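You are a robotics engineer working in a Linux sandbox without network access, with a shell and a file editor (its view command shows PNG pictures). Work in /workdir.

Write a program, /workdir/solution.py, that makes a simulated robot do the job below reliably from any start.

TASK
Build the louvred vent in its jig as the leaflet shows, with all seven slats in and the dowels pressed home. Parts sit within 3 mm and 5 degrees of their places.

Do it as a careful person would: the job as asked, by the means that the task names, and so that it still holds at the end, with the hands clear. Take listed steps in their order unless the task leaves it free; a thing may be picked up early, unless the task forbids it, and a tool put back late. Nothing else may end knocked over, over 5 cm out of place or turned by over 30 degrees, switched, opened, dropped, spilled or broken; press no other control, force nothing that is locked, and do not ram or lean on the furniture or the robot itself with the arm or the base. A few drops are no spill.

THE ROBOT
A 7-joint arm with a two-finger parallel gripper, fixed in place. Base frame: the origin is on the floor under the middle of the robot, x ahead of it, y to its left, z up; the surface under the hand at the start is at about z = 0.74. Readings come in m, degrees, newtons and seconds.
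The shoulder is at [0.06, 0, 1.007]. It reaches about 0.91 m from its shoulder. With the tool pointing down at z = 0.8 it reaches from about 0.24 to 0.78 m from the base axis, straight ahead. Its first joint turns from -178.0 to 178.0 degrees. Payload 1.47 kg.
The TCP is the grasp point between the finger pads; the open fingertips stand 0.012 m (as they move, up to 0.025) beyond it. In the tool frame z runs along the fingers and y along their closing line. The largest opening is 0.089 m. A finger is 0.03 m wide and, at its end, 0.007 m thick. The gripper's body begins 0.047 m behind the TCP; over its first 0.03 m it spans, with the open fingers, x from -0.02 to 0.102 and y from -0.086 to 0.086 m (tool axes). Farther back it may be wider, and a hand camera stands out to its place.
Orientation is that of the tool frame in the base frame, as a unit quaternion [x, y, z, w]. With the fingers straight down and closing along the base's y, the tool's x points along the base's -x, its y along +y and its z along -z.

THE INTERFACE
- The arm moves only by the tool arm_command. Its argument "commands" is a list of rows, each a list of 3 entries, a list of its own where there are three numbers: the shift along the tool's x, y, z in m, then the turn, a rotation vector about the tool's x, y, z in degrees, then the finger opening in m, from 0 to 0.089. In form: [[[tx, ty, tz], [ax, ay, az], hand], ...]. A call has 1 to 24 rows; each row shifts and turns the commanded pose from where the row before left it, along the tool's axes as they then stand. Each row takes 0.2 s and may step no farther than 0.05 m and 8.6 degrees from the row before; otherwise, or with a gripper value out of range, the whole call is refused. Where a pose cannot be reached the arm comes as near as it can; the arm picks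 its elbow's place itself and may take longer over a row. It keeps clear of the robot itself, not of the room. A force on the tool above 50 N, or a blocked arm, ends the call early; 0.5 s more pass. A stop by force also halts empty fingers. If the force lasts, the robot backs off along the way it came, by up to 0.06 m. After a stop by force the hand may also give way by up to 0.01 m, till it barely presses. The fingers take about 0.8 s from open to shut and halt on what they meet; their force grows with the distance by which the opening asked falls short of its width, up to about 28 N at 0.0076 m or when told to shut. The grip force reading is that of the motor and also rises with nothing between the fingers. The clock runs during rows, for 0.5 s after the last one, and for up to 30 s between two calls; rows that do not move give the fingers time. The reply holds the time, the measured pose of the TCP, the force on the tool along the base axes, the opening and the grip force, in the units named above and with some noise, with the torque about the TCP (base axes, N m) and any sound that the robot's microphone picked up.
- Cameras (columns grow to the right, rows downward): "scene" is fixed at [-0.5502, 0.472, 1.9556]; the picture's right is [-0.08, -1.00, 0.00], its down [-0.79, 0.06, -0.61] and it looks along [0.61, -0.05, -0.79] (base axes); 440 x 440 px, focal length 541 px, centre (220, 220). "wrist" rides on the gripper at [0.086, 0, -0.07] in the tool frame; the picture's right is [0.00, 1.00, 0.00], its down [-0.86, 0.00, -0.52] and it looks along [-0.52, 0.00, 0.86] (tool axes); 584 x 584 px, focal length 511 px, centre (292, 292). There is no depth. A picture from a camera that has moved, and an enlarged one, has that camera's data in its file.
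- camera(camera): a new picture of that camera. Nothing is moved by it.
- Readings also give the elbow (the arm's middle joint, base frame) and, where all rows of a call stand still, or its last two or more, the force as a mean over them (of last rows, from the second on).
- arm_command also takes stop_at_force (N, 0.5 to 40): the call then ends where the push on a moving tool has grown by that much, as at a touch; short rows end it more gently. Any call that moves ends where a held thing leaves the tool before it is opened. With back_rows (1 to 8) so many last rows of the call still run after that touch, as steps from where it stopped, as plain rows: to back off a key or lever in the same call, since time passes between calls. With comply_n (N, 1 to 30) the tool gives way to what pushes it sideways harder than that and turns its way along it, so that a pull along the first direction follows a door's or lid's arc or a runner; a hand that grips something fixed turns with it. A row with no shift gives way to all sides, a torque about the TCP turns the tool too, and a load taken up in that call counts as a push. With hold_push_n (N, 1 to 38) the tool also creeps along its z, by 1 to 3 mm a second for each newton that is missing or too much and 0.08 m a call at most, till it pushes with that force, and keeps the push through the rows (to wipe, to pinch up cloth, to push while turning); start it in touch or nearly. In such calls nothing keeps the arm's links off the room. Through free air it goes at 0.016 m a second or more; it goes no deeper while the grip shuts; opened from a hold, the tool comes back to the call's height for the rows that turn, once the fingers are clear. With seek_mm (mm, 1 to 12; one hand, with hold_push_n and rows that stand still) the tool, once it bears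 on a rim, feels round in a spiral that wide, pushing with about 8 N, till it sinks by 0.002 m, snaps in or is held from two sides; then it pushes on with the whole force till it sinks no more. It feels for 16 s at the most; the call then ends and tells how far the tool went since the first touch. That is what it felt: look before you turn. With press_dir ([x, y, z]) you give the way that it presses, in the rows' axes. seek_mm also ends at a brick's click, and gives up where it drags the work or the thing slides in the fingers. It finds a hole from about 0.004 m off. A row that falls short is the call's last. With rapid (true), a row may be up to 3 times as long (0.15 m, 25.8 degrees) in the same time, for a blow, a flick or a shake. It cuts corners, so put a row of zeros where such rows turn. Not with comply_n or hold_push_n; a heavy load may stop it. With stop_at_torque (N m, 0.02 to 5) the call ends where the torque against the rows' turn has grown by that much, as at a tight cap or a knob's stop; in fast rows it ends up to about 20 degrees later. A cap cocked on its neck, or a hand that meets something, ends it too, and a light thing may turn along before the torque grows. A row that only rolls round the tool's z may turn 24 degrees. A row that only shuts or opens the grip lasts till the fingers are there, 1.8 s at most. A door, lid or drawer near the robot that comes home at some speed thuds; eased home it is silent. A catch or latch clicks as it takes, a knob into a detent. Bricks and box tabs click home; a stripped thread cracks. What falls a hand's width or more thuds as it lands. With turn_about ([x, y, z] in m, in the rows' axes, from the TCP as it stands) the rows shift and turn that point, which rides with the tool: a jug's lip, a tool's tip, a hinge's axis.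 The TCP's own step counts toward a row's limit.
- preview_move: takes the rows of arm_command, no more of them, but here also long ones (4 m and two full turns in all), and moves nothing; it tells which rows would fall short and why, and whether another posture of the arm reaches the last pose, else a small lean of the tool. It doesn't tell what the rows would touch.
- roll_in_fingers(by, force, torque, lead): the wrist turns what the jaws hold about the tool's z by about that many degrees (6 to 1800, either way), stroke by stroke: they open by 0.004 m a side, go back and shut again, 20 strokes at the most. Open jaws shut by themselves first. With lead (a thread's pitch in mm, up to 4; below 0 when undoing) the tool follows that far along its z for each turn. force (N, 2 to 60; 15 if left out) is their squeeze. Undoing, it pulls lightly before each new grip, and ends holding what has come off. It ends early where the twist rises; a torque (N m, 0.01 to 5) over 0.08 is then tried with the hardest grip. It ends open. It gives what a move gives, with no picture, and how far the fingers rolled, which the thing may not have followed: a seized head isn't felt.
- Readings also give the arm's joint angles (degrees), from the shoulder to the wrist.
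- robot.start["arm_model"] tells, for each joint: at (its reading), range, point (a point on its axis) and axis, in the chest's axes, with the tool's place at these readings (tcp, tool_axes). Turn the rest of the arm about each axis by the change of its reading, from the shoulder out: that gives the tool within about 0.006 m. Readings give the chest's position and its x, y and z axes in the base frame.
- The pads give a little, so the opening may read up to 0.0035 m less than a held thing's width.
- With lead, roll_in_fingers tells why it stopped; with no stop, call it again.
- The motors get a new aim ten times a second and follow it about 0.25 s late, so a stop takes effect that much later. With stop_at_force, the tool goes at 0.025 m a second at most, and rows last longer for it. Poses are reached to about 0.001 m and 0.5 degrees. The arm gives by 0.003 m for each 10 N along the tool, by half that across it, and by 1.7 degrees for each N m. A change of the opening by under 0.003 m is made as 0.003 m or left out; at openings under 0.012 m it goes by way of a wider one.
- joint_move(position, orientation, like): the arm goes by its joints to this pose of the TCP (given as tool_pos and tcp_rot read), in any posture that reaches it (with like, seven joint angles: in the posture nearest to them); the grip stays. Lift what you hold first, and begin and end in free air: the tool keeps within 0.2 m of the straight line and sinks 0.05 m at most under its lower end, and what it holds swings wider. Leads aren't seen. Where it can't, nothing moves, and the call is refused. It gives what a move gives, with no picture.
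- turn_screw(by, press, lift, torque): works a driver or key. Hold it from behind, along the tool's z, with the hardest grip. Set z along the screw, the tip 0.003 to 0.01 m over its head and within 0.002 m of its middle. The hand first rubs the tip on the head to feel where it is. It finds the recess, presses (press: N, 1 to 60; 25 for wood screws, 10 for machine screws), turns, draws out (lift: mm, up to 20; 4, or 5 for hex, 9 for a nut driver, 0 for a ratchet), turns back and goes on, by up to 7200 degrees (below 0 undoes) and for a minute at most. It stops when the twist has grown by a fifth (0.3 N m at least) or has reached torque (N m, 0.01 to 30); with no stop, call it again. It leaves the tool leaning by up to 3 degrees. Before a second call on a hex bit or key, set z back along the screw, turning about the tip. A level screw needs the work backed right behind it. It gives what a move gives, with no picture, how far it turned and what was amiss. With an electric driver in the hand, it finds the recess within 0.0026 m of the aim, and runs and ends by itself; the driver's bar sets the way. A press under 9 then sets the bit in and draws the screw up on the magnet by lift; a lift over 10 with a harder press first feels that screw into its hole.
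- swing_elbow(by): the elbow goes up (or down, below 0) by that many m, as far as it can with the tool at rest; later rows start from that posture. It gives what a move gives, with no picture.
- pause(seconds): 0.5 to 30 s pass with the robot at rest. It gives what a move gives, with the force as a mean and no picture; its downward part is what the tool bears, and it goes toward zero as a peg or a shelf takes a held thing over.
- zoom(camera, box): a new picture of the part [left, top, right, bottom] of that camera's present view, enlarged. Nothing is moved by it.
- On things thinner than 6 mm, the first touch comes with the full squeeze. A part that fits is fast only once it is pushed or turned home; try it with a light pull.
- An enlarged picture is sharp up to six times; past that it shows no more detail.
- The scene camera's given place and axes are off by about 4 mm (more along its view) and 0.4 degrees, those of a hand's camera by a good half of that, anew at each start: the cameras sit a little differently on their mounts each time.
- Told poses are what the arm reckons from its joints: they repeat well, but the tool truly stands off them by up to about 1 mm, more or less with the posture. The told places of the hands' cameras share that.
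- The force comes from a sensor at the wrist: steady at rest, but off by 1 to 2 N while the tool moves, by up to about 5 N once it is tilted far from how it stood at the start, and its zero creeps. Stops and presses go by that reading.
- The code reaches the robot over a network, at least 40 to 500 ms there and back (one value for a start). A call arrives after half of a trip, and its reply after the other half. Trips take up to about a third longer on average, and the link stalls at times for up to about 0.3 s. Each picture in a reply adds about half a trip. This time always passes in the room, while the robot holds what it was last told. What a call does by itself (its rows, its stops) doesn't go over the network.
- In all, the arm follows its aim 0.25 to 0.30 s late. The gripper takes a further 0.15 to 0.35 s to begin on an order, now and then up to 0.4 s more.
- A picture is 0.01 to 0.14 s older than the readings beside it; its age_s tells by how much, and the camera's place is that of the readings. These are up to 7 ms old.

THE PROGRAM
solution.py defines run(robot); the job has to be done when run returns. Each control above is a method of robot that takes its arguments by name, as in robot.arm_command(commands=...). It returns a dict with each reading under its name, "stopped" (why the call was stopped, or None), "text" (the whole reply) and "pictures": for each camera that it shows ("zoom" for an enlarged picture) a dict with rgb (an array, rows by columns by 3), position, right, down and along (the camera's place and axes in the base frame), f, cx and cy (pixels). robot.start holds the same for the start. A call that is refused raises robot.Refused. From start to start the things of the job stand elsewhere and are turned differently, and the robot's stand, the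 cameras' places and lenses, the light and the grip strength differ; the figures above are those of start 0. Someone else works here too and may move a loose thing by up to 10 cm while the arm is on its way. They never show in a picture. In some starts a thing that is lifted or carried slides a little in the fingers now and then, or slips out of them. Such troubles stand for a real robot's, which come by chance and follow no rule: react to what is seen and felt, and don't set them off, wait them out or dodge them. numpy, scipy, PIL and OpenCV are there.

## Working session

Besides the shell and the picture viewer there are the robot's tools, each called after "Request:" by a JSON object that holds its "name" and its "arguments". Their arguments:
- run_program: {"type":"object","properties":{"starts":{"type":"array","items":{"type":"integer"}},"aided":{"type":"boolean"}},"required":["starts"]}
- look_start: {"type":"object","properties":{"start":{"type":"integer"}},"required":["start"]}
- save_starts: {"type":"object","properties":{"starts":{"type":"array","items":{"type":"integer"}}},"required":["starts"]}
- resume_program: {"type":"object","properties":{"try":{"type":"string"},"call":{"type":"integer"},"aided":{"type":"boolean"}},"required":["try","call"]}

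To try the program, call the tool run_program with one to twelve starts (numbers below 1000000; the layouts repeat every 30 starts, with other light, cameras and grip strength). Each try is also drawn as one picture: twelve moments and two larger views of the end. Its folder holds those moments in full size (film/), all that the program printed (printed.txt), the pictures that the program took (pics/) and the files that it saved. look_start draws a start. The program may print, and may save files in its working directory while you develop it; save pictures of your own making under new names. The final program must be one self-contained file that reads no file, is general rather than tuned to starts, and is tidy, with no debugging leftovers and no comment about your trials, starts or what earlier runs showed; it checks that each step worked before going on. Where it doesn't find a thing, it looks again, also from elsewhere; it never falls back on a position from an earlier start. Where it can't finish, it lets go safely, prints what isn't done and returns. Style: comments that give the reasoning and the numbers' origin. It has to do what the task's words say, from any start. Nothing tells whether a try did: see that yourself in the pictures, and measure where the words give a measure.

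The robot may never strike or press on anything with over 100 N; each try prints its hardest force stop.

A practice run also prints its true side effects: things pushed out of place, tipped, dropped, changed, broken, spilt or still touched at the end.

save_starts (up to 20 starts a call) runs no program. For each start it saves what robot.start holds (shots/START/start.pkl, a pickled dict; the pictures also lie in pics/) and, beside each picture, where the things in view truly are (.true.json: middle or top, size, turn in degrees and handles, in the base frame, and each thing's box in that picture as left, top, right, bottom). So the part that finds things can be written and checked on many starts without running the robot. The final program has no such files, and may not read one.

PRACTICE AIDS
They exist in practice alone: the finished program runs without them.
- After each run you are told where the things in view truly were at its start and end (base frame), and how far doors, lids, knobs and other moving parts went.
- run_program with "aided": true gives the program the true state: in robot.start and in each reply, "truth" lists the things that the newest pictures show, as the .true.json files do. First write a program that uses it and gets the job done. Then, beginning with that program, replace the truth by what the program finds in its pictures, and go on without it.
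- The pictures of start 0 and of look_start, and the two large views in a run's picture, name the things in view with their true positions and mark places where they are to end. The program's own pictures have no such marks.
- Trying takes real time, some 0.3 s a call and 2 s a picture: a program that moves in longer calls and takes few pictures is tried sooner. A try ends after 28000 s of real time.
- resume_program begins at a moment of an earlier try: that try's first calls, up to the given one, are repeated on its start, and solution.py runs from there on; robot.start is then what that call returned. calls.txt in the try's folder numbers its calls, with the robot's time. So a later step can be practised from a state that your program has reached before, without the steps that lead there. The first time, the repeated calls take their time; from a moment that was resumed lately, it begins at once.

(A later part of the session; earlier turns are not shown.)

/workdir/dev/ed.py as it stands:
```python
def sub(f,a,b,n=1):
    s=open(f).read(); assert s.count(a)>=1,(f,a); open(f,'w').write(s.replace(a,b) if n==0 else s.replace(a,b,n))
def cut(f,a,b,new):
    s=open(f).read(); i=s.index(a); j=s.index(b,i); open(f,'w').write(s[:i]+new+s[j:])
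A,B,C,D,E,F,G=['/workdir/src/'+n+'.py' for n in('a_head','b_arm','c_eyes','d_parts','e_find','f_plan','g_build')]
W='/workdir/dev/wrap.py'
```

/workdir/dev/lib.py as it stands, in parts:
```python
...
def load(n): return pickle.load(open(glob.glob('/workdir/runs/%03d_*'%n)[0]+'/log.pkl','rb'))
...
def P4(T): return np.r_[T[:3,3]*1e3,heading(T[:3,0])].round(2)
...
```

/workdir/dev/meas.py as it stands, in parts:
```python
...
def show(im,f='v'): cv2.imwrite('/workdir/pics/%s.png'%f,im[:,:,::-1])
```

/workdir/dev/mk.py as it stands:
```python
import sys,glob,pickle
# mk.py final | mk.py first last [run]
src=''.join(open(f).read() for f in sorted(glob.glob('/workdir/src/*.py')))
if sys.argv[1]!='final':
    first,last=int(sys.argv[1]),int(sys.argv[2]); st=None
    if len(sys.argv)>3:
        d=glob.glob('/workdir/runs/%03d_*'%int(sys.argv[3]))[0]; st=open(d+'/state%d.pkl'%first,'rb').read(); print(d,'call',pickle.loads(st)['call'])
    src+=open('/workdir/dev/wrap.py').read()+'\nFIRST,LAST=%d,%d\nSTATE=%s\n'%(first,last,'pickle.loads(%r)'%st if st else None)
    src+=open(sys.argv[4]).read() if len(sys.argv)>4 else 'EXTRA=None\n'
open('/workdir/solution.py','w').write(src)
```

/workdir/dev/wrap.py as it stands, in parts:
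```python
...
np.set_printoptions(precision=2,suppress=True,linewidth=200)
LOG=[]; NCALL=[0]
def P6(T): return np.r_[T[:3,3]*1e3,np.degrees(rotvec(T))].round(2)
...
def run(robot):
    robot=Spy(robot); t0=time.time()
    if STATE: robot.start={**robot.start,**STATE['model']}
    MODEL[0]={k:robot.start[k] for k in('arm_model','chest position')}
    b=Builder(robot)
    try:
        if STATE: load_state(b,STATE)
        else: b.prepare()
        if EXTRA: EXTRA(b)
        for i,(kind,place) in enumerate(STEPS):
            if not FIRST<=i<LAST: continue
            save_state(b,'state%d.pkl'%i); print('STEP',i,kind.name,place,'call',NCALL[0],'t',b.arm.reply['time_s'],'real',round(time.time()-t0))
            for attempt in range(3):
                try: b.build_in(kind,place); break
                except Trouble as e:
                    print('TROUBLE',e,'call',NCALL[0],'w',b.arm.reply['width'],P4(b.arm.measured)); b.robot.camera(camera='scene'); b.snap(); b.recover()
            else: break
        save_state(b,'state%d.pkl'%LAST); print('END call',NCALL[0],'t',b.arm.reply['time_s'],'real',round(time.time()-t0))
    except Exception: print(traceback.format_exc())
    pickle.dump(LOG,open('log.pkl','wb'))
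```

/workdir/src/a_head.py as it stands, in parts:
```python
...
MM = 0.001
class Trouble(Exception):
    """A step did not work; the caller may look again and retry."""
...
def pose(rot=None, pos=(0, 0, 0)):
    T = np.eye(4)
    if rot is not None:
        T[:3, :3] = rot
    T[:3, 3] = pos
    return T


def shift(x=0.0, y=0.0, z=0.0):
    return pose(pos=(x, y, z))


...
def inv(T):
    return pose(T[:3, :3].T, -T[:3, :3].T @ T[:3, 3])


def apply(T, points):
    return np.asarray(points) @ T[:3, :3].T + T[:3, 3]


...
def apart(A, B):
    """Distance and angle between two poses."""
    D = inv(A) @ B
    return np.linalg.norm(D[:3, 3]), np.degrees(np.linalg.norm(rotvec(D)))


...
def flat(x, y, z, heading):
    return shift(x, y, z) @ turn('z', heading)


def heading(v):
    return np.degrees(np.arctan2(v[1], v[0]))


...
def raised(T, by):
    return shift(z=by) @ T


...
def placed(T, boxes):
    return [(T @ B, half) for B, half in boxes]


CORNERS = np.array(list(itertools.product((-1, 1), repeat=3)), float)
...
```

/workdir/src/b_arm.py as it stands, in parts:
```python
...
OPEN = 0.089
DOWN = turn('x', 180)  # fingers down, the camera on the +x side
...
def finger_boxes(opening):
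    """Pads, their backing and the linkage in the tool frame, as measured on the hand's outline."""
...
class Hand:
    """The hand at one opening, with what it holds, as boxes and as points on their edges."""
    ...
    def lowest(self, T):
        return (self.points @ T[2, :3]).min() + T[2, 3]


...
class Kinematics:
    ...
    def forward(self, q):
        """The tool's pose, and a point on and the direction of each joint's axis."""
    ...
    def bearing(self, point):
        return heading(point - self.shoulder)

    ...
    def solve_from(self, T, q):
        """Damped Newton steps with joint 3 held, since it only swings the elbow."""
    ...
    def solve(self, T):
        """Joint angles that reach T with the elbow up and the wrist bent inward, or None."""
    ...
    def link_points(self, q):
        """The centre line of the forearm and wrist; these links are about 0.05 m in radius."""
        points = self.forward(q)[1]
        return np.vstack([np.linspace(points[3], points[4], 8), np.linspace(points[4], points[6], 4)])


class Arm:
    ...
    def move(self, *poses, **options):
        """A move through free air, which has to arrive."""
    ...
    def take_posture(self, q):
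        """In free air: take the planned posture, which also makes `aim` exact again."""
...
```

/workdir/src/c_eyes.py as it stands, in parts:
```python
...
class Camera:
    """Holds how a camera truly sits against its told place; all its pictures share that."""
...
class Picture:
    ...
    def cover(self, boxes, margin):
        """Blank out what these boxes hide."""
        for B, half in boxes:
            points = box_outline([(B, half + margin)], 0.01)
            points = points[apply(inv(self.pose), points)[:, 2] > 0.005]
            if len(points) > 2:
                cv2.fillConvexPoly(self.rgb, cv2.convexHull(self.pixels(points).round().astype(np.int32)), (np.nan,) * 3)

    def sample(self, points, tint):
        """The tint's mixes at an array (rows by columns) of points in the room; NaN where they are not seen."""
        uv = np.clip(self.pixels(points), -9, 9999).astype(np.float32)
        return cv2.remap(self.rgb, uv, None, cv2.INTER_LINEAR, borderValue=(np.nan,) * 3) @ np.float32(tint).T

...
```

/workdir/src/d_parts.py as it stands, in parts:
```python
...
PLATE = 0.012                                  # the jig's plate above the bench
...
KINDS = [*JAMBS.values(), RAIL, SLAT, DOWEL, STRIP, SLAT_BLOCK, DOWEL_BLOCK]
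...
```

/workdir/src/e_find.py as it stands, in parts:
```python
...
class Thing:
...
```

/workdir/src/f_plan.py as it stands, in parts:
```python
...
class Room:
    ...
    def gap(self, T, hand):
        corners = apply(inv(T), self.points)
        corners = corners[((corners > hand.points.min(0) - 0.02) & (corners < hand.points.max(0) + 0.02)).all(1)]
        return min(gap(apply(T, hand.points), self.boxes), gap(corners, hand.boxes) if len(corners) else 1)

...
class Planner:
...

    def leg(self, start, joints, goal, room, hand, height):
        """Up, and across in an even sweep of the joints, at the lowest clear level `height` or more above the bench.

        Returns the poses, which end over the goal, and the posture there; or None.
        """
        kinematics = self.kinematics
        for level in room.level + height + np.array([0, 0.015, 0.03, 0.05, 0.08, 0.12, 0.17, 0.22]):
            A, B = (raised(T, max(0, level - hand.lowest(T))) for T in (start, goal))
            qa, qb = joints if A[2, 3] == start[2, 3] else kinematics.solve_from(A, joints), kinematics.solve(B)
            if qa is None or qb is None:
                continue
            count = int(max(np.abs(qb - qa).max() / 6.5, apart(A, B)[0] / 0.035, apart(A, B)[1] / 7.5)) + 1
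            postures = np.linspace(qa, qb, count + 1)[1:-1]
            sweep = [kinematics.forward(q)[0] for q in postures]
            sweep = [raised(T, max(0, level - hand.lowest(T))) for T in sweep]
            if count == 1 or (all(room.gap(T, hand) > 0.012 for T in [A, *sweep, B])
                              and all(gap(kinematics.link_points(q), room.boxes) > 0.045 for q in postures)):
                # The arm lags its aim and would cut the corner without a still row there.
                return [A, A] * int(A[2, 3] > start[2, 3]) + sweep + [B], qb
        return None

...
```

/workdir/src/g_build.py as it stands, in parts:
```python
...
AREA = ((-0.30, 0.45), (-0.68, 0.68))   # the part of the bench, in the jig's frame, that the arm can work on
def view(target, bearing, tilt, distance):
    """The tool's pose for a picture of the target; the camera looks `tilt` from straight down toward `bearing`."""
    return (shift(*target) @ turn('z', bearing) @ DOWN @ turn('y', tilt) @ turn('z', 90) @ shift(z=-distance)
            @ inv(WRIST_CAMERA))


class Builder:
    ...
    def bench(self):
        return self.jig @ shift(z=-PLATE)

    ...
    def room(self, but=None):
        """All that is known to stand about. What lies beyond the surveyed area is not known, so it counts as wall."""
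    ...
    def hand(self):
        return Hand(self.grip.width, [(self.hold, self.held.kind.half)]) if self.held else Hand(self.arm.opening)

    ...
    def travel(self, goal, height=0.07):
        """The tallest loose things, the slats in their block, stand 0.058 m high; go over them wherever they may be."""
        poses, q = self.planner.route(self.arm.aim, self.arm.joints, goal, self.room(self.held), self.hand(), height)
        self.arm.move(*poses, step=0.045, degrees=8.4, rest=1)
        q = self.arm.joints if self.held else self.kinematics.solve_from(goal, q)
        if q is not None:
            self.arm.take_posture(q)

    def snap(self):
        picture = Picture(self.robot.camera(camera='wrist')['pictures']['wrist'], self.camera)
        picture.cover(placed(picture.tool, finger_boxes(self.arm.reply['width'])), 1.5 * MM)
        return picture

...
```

```bash
cd /workdir; cat > dev/t4.py <<'EOF'
exec(open('/workdir/dev/lib.py').read())
class R: pass
def builder(run,start,step):
    d=pickle.load(open(f'/workdir/runs/{run:03d}_start{start}/state{step}.pkl','rb'))
    r=R(); r.start=pickle.load(open(f'/workdir/shots/{start%30}/start.pkl','rb')); b=Builder(r)
    K={k.name:k for k in KINDS}; th=lambda t:Thing(K[t[0]],t[1])
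    b.camera.error,b.level,b.jig,b.leaflet=d['err'],d['level'],d['jig'],d['leaflet']; b.loose=[th(t) for t in d['loose']]; b.built={n:th(t) for n,t in d['built'].items()}; b.floor=d['floor']
    return b
if __name__=='__main__':
    b=builder(15,0,4); K=b.kinematics
    q=np.array([46,-20,48,165,-56,54,-162.]); T=K.forward(q)[0]; print(P4(T),K.low,K.high)
    for h in (0,.02,.05,.1,.15,.2,.3):
        print(h,K.solve_from(raised(T,h),q),K.solve(raised(T,h)))
EOF
python dev/t4.py; tail -22 runs/015_start0/calls.txt | cut -c1-200
```

```text
[222.93 243.53 856.78 -76.12] [-170. -111. -170.    2. -170.  -90. -170.] [170. 113. 170. 176. 170. 173. 170.]
0 [  46.  -20.   48.  165.  -56.   54. -162.] [  93.4833  -13.0248    0.      163.5979  -65.4386   66.203  -155.3124]
0.02 [  46.5855  -27.1195   48.      165.7749  -49.5326   52.6694 -169.7787] [  94.1205  -17.7297    0.      163.7525  -63.2379   68.4587 -159.6123]
0.05 None [  95.1474  -24.0265    0.      163.2778  -60.3965   72.2297 -165.6248]
0.1 None None
0.15 None None
0.2 None None
0.3 None [102.1955 -41.3685   0.     136.8908 -55.0579 101.8037 161.1951]
111 260.6 s arm_command
112 262.4 s arm_command
113 265.2 s arm_command
114 266.9 s joint_move
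115 267.3 s camera
116 271.2 s arm_command
117 271.6 s camera
118 273.9 s arm_command
119 277.1 s arm_command
120 279.3 s arm_command
121 280.9 s arm_command
122 286.8 s arm_command
123 288.8 s arm_command
124 289.2 s camera
125 291.1 s arm_command
126 294.5 s arm_command
127 295.0 s camera
128 297.0 s arm_command
129 298.9 s arm_command
130 299.8 s camera
131 300.5 s camera
132 302.4 s arm_command
```

```bash
cd /workdir; cat > dev/e2.py <<'EOF'
exec(open('/workdir/dev/ed.py').read())
s=open(F).read(); i=s.index('    def leg(')
open(F,'w').write(s[:i]+'''    def lifted(self, T, q, by):
        """T raised by that much, or by as much of it as the joints allow, and the posture there."""
        for lift in np.linspace(by, 0, 5)[:4 * (by > 0)]:
            solved = self.kinematics.solve_from(raised(T, lift), q)
            if solved is not None:
                return raised(T, lift), solved
        return T, q

    def leg(self, start, goal, room, hand, height):
        """Up, across in an even sweep of the joints, and down, at the lowest clear level `height` or more above the bench.

        start and goal are (pose, posture). Returns the poses on the way, or None.
        """
        kinematics = self.kinematics
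        for level in room.level + height + np.array([0, 0.015, 0.03, 0.05, 0.08, 0.12, 0.17, 0.22]):
            (A, qa), (B, qb) = (self.lifted(T, q, level - hand.lowest(T)) for T, q in (start, goal))
            count = int(max(np.abs(qb - qa).max() / 6.5, apart(A, B)[0] / 0.035, apart(A, B)[1] / 7.5)) + 1
            sweep = []
            for q in np.linspace(qa, qb, count + 1)[1:-1]:
                T = kinematics.forward(q)[0]
                T, q = self.lifted(T, q, level - hand.lowest(T))
                if (room.gap(T, hand) < 0.012 or hand.lowest(T) < room.level + 0.03
                        or gap(kinematics.link_points(q), room.boxes) < 0.045):
                    break
                sweep.append(T)
            else:
                if count == 1 or min(room.gap(T, hand) for T in (A, B)) > 0.008:
                    # The arm lags its aim and would cut the corners without a still row at each.
                    return [A, A] * int(A is not start[0]) + sweep + [B, B] * int(B is not goal[0]) + [goal[0]]
        return None

    def drawn_in(self, T):
        """The hand at T's bearing and at an easy reach, fingers down, as (pose, posture)."""
        shoulder = self.kinematics.shoulder
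        T = flat(*shoulder[:2], max(T[2, 3], shoulder[2] - 0.1), self.kinematics.bearing(T[:3, 3])) @ shift(0.4) @ DOWN
        return T, self.kinematics.solve(T)

    def route(self, start, goal, room, hand, height):
        """Poses from start to goal, both (pose, posture). A far end may need the hand drawn in to pass the leaflet."""
        for vias in ([], [start], [goal], [start, goal]):
            stops = [start] + [self.drawn_in(T) for T, _ in vias] + [goal]
            if all(q is not None for _, q in stops):
                legs = [self.leg(a, b, room, hand, height) for a, b in zip(stops, stops[1:])]
                if all(legs):
                    return sum(legs, [])
        raise Trouble('no clear way was found')
''')
cut(G,'        poses, q = self.planner.route(','    def snap(','''        arm, q = self.arm, self.kinematics.solve(goal)
        poses = self.planner.route((arm.aim, arm.joints), (goal, q), self.room(self.held), self.hand(), height)
        arm.move(*poses, step=0.045, degrees=8.4, rest=1)
        arm.take_posture(arm.joints if self.held else q)

''')
EOF
python dev/e2.py; cat >> dev/t4.py <<'EOF'
    g=view(b.jig[:3,3],heading(b.jig[:3,0])+90,-25,.33); t=time.time()
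    ps=b.planner.route((T,q),(g,K.solve(g)),b.room(),Hand(OPEN),.14); print(time.time()-t)
    for p in ps: print(P4(p),Hand(OPEN).lowest(p)-.74)
EOF
python dev/t4.py | tail -22; grep -n STOCK runs/015_start*/printed.txt | cut -c1-900
```

```text
[217.81 257.99 904.73 -85.5 ] 0.11479282720614525
[215.98 265.19 917.15 -90.51] 0.12839738942980383
[214.64 272.37 927.22 -95.81] 0.1402
[ 213.81  279.56  925.03 -101.41] 0.1402
[ 213.52  286.76  923.21 -107.34] 0.1402
[ 213.77  293.98  922.2  -113.6 ] 0.1402
[ 214.59  301.21  920.7  -120.17] 0.1402
[ 215.99  308.46  918.8  -127.02] 0.1402
[ 218.    315.73  916.59 -134.1 ] 0.1402
[ 220.62  322.99  914.13 -141.33] 0.1402
[ 223.88  330.26  913.15 -148.67] 0.14181924615661978
[ 227.78  337.5   917.63 -156.04] 0.14897576824233683
[ 232.34  344.71  922.3  -163.38] 0.15631616133131854
[ 237.56  351.87  927.15 -170.66] 0.16377065608313823
[ 243.45  358.95  932.19 -177.83] 0.17127810181528835
[250.   365.94 937.42 175.12] 0.17878696216448475
[257.22 372.81 942.84 168.19] 0.18625597833061702
[265.09 379.54 948.44 161.37] 0.19365450655203054
[273.6  386.1  954.25 154.64] 0.2009625464535355
[282.73 392.46 960.25 148.  ] 0.20737718660637716
[292.46 398.6  966.47 141.41] 0.21291919865618736
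[302.75 404.5  972.91 134.86] 0.21886890720789032
runs/015_start0/printed.txt:28:STOCK [('cover strip', 114, 751, 747, 45), ('cover strip', 97, 594, 747, -137), ('left jamb', 227, 441, 763, 43), ('end rail', 416, 106, 763, 145), ('end rail', 543, -30, 763, 76), ('right jamb', 265, 621, 763, -124), ('dowel block', 643, 99, 750, 45), ('slat', 514, 178, 773, 135), ('slat', 539, 197, 773, 135), ('slat', 560, 221, 773, 135), ('slat', 581, 244, 773, 135), ('slat', 626, 286, 773, 135), ('slat', 494, 155, 773, 135), ('slat', 605, 263, 773, 135), ('slat block', 560, 221, 752, 135), ('dowel', 744, 22, 745, 142), ('dowel', 696, 191, 745, 132), ('dowel', 515, 334, 745, 168)] [559.6 438.2 745.1  44.5]
runs/015_start3/printed.txt:20:STOCK [('cover strip', 173, 629, 747, -137), ('cover strip', 27, 728, 748, 178), ('left jamb', 238, 486, 763, -141), ('end rail', 540, 1, 764, 120), ('end rail', 405, 95, 764, 87), ('right jamb', 202, 554, 764, 49), ('dowel block', 644, 99, 750, 46), ('slat', 121, 995, 774, 46), ('slat', 559, 210, 773, 129), ('slat', 582, 231, 774, 129), ('slat', 631, 270, 774, 129), ('slat', 488, 152, 774, 129), ('slat', 516, 166, 773, 129), ('slat', 538, 188, 773, 129), ('slat block', 54, 1060, 752, 46), ('dowel', 669, 336, 746, 85), ('dowel', 662, 22, 746, 98), ('dowel', 608, 369, 746, 164), ('dowel', 422, 248, 746, 66)] [554.1 514.9 745.1  48.3]
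```

```bash
cd /workdir; cat > dev/sv.py <<'EOF'
# sv.py run start [picture list]: mosaic of the survey + rerun of find_things
exec(open('/workdir/dev/lib.py').read())
def rundir(run,start): return f'/workdir/runs/{run:03d}_start{start}'
def survey(run,start,idx=None):
    L=pickle.load(open(rundir(run,start)+'/log.pkl','rb')); d=pickle.load(open(rundir(run,start)+'/state0.pkl','rb'))
    cam=Camera(); cam.error=d['err']; pics=[]
    for i,e in enumerate(L):
        if (idx is None and e['data']['rgb'].shape[0]>500 and e['call']<=d['call'] and e['data']['position'][2]>1.12) or (idx is not None and i in idx):
            p=Picture(e['data'],cam); p.cover(placed(p.tool,finger_boxes(OPEN)),1.5*MM); p.n=i; pics.append(p)
    return pics,d
def mosaic(pics,bench,x=AREA[0],y=AREA[1],res=.001):
    a,b=np.meshgrid(np.arange(y[1],y[0],-res),np.arange(x[1],x[0],-res)); P=apply(bench,np.dstack([b,a,0*a+.005]))
    out=np.zeros(a.shape+(3,),np.float32); best=np.full(a.shape,9.)
    for p in pics:
        v=p.sample(P,np.eye(3)); dd=np.linalg.norm((P-p.pose[:3,3])[...,:2],axis=2); m=np.isfinite(v[...,0])&(dd<best); out[m]=v[m]; best[m]=dd[m]
    return out.astype(np.uint8)
def mark(im,bench,things,x=AREA[0],y=AREA[1],res=.001):
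    for t in things:
        c=apply(inv(bench)@t.pose,CORNERS*t.kind.half); uv=np.c_[(y[1]-c[:,1])/res,(x[1]-c[:,0])/res]
        cv2.polylines(im,[cv2.convexHull(uv.round().astype(np.int32))],True,(0,255,255),1)
    return im
if __name__=='__main__':
    pics,d=survey(int(sys.argv[1]),int(sys.argv[2]),eval(sys.argv[3]) if len(sys.argv)>3 else None); bench=d['jig']@shift(z=-PLATE)
    K={k.name:k for k in KINDS}
    show(mark(mosaic(pics,bench),bench,[Thing(K[n],T) for n,T in d['loose']]))
EOF
python dev/sv.py 15 3; cp pics/v.png pics/v2.png; python dev/sv.py 15 0
```

```text
(no output)
```

View /workdir/pics/v2.png

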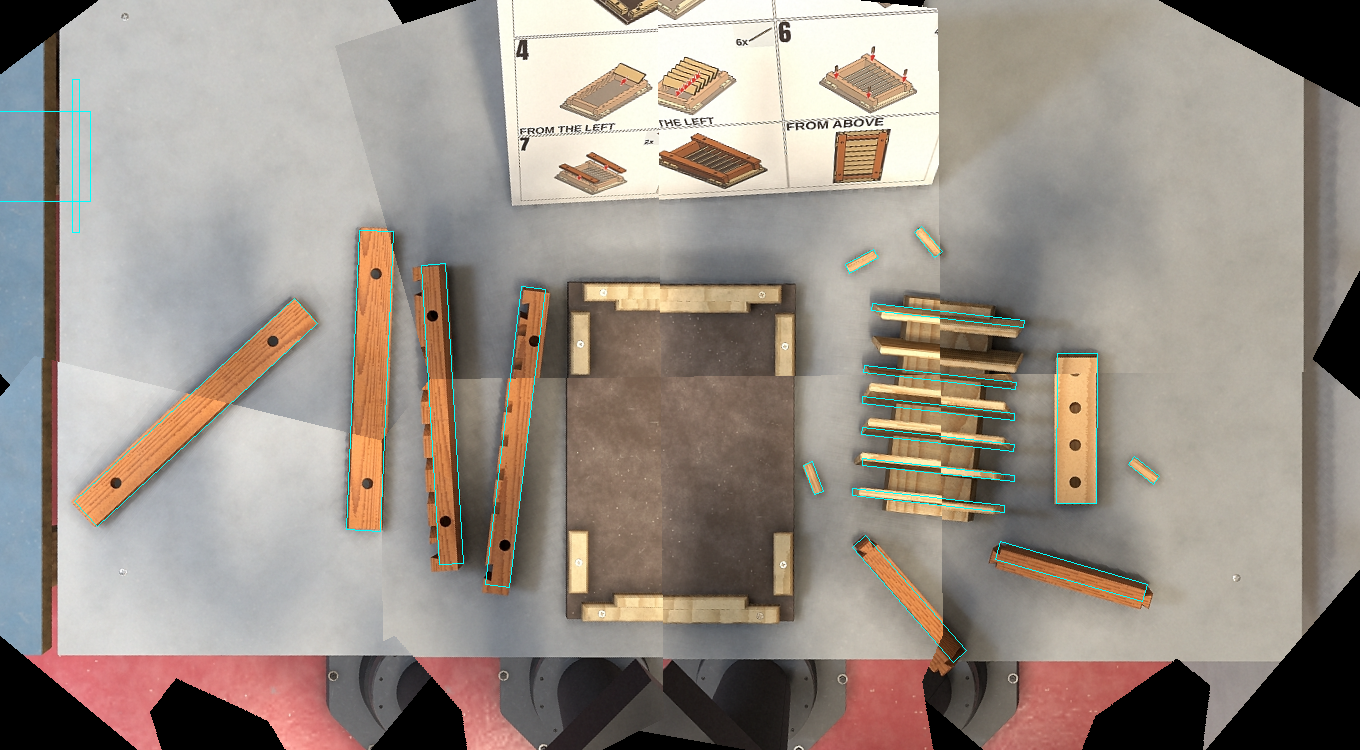

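View /workdir/pics/v.png

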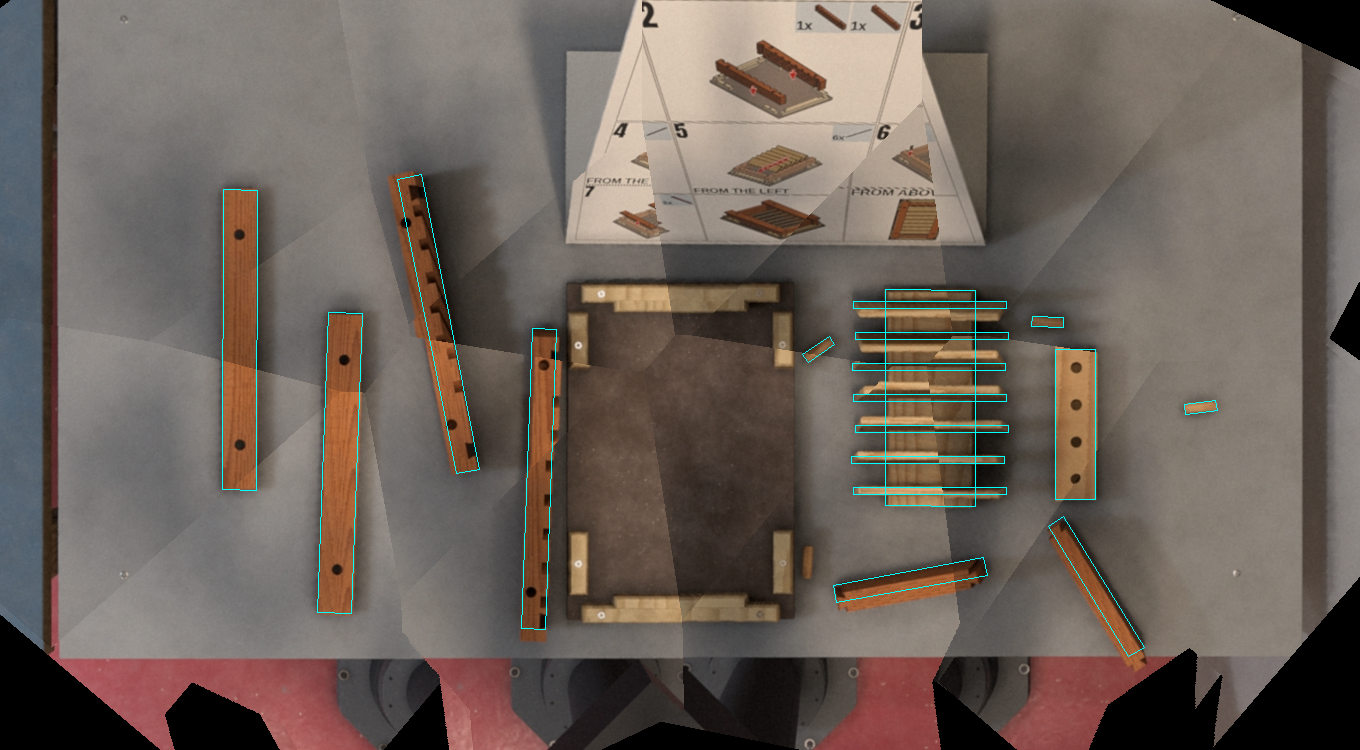

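```bash
cd /workdir; cat > dev/e2.py <<'EOF'
exec(open('/workdir/dev/ed.py').read())
sub(W,"LOG=[]; NCALL=[0]","LOG=[]; NCALL=[0]; TXT=[]\ndef print(*a): TXT.append(' '.join(str(x) for x in a))")
sub(W,"    pickle.dump(LOG,open('log.pkl','wb'))","    pickle.dump(LOG,open('log.pkl','wb')); open('log.txt','w').write('\\n'.join(TXT)+'\\n')\n    builtins.print('; '.join(t[:70] if t[:3]!='Tra' else t[-120:] for t in TXT if t[:3] in('TRO','Tra','END','Not'))[:600])")
EOF
python dev/e2.py; python dev/mk.py 0 0
```

```text
(no output)
```

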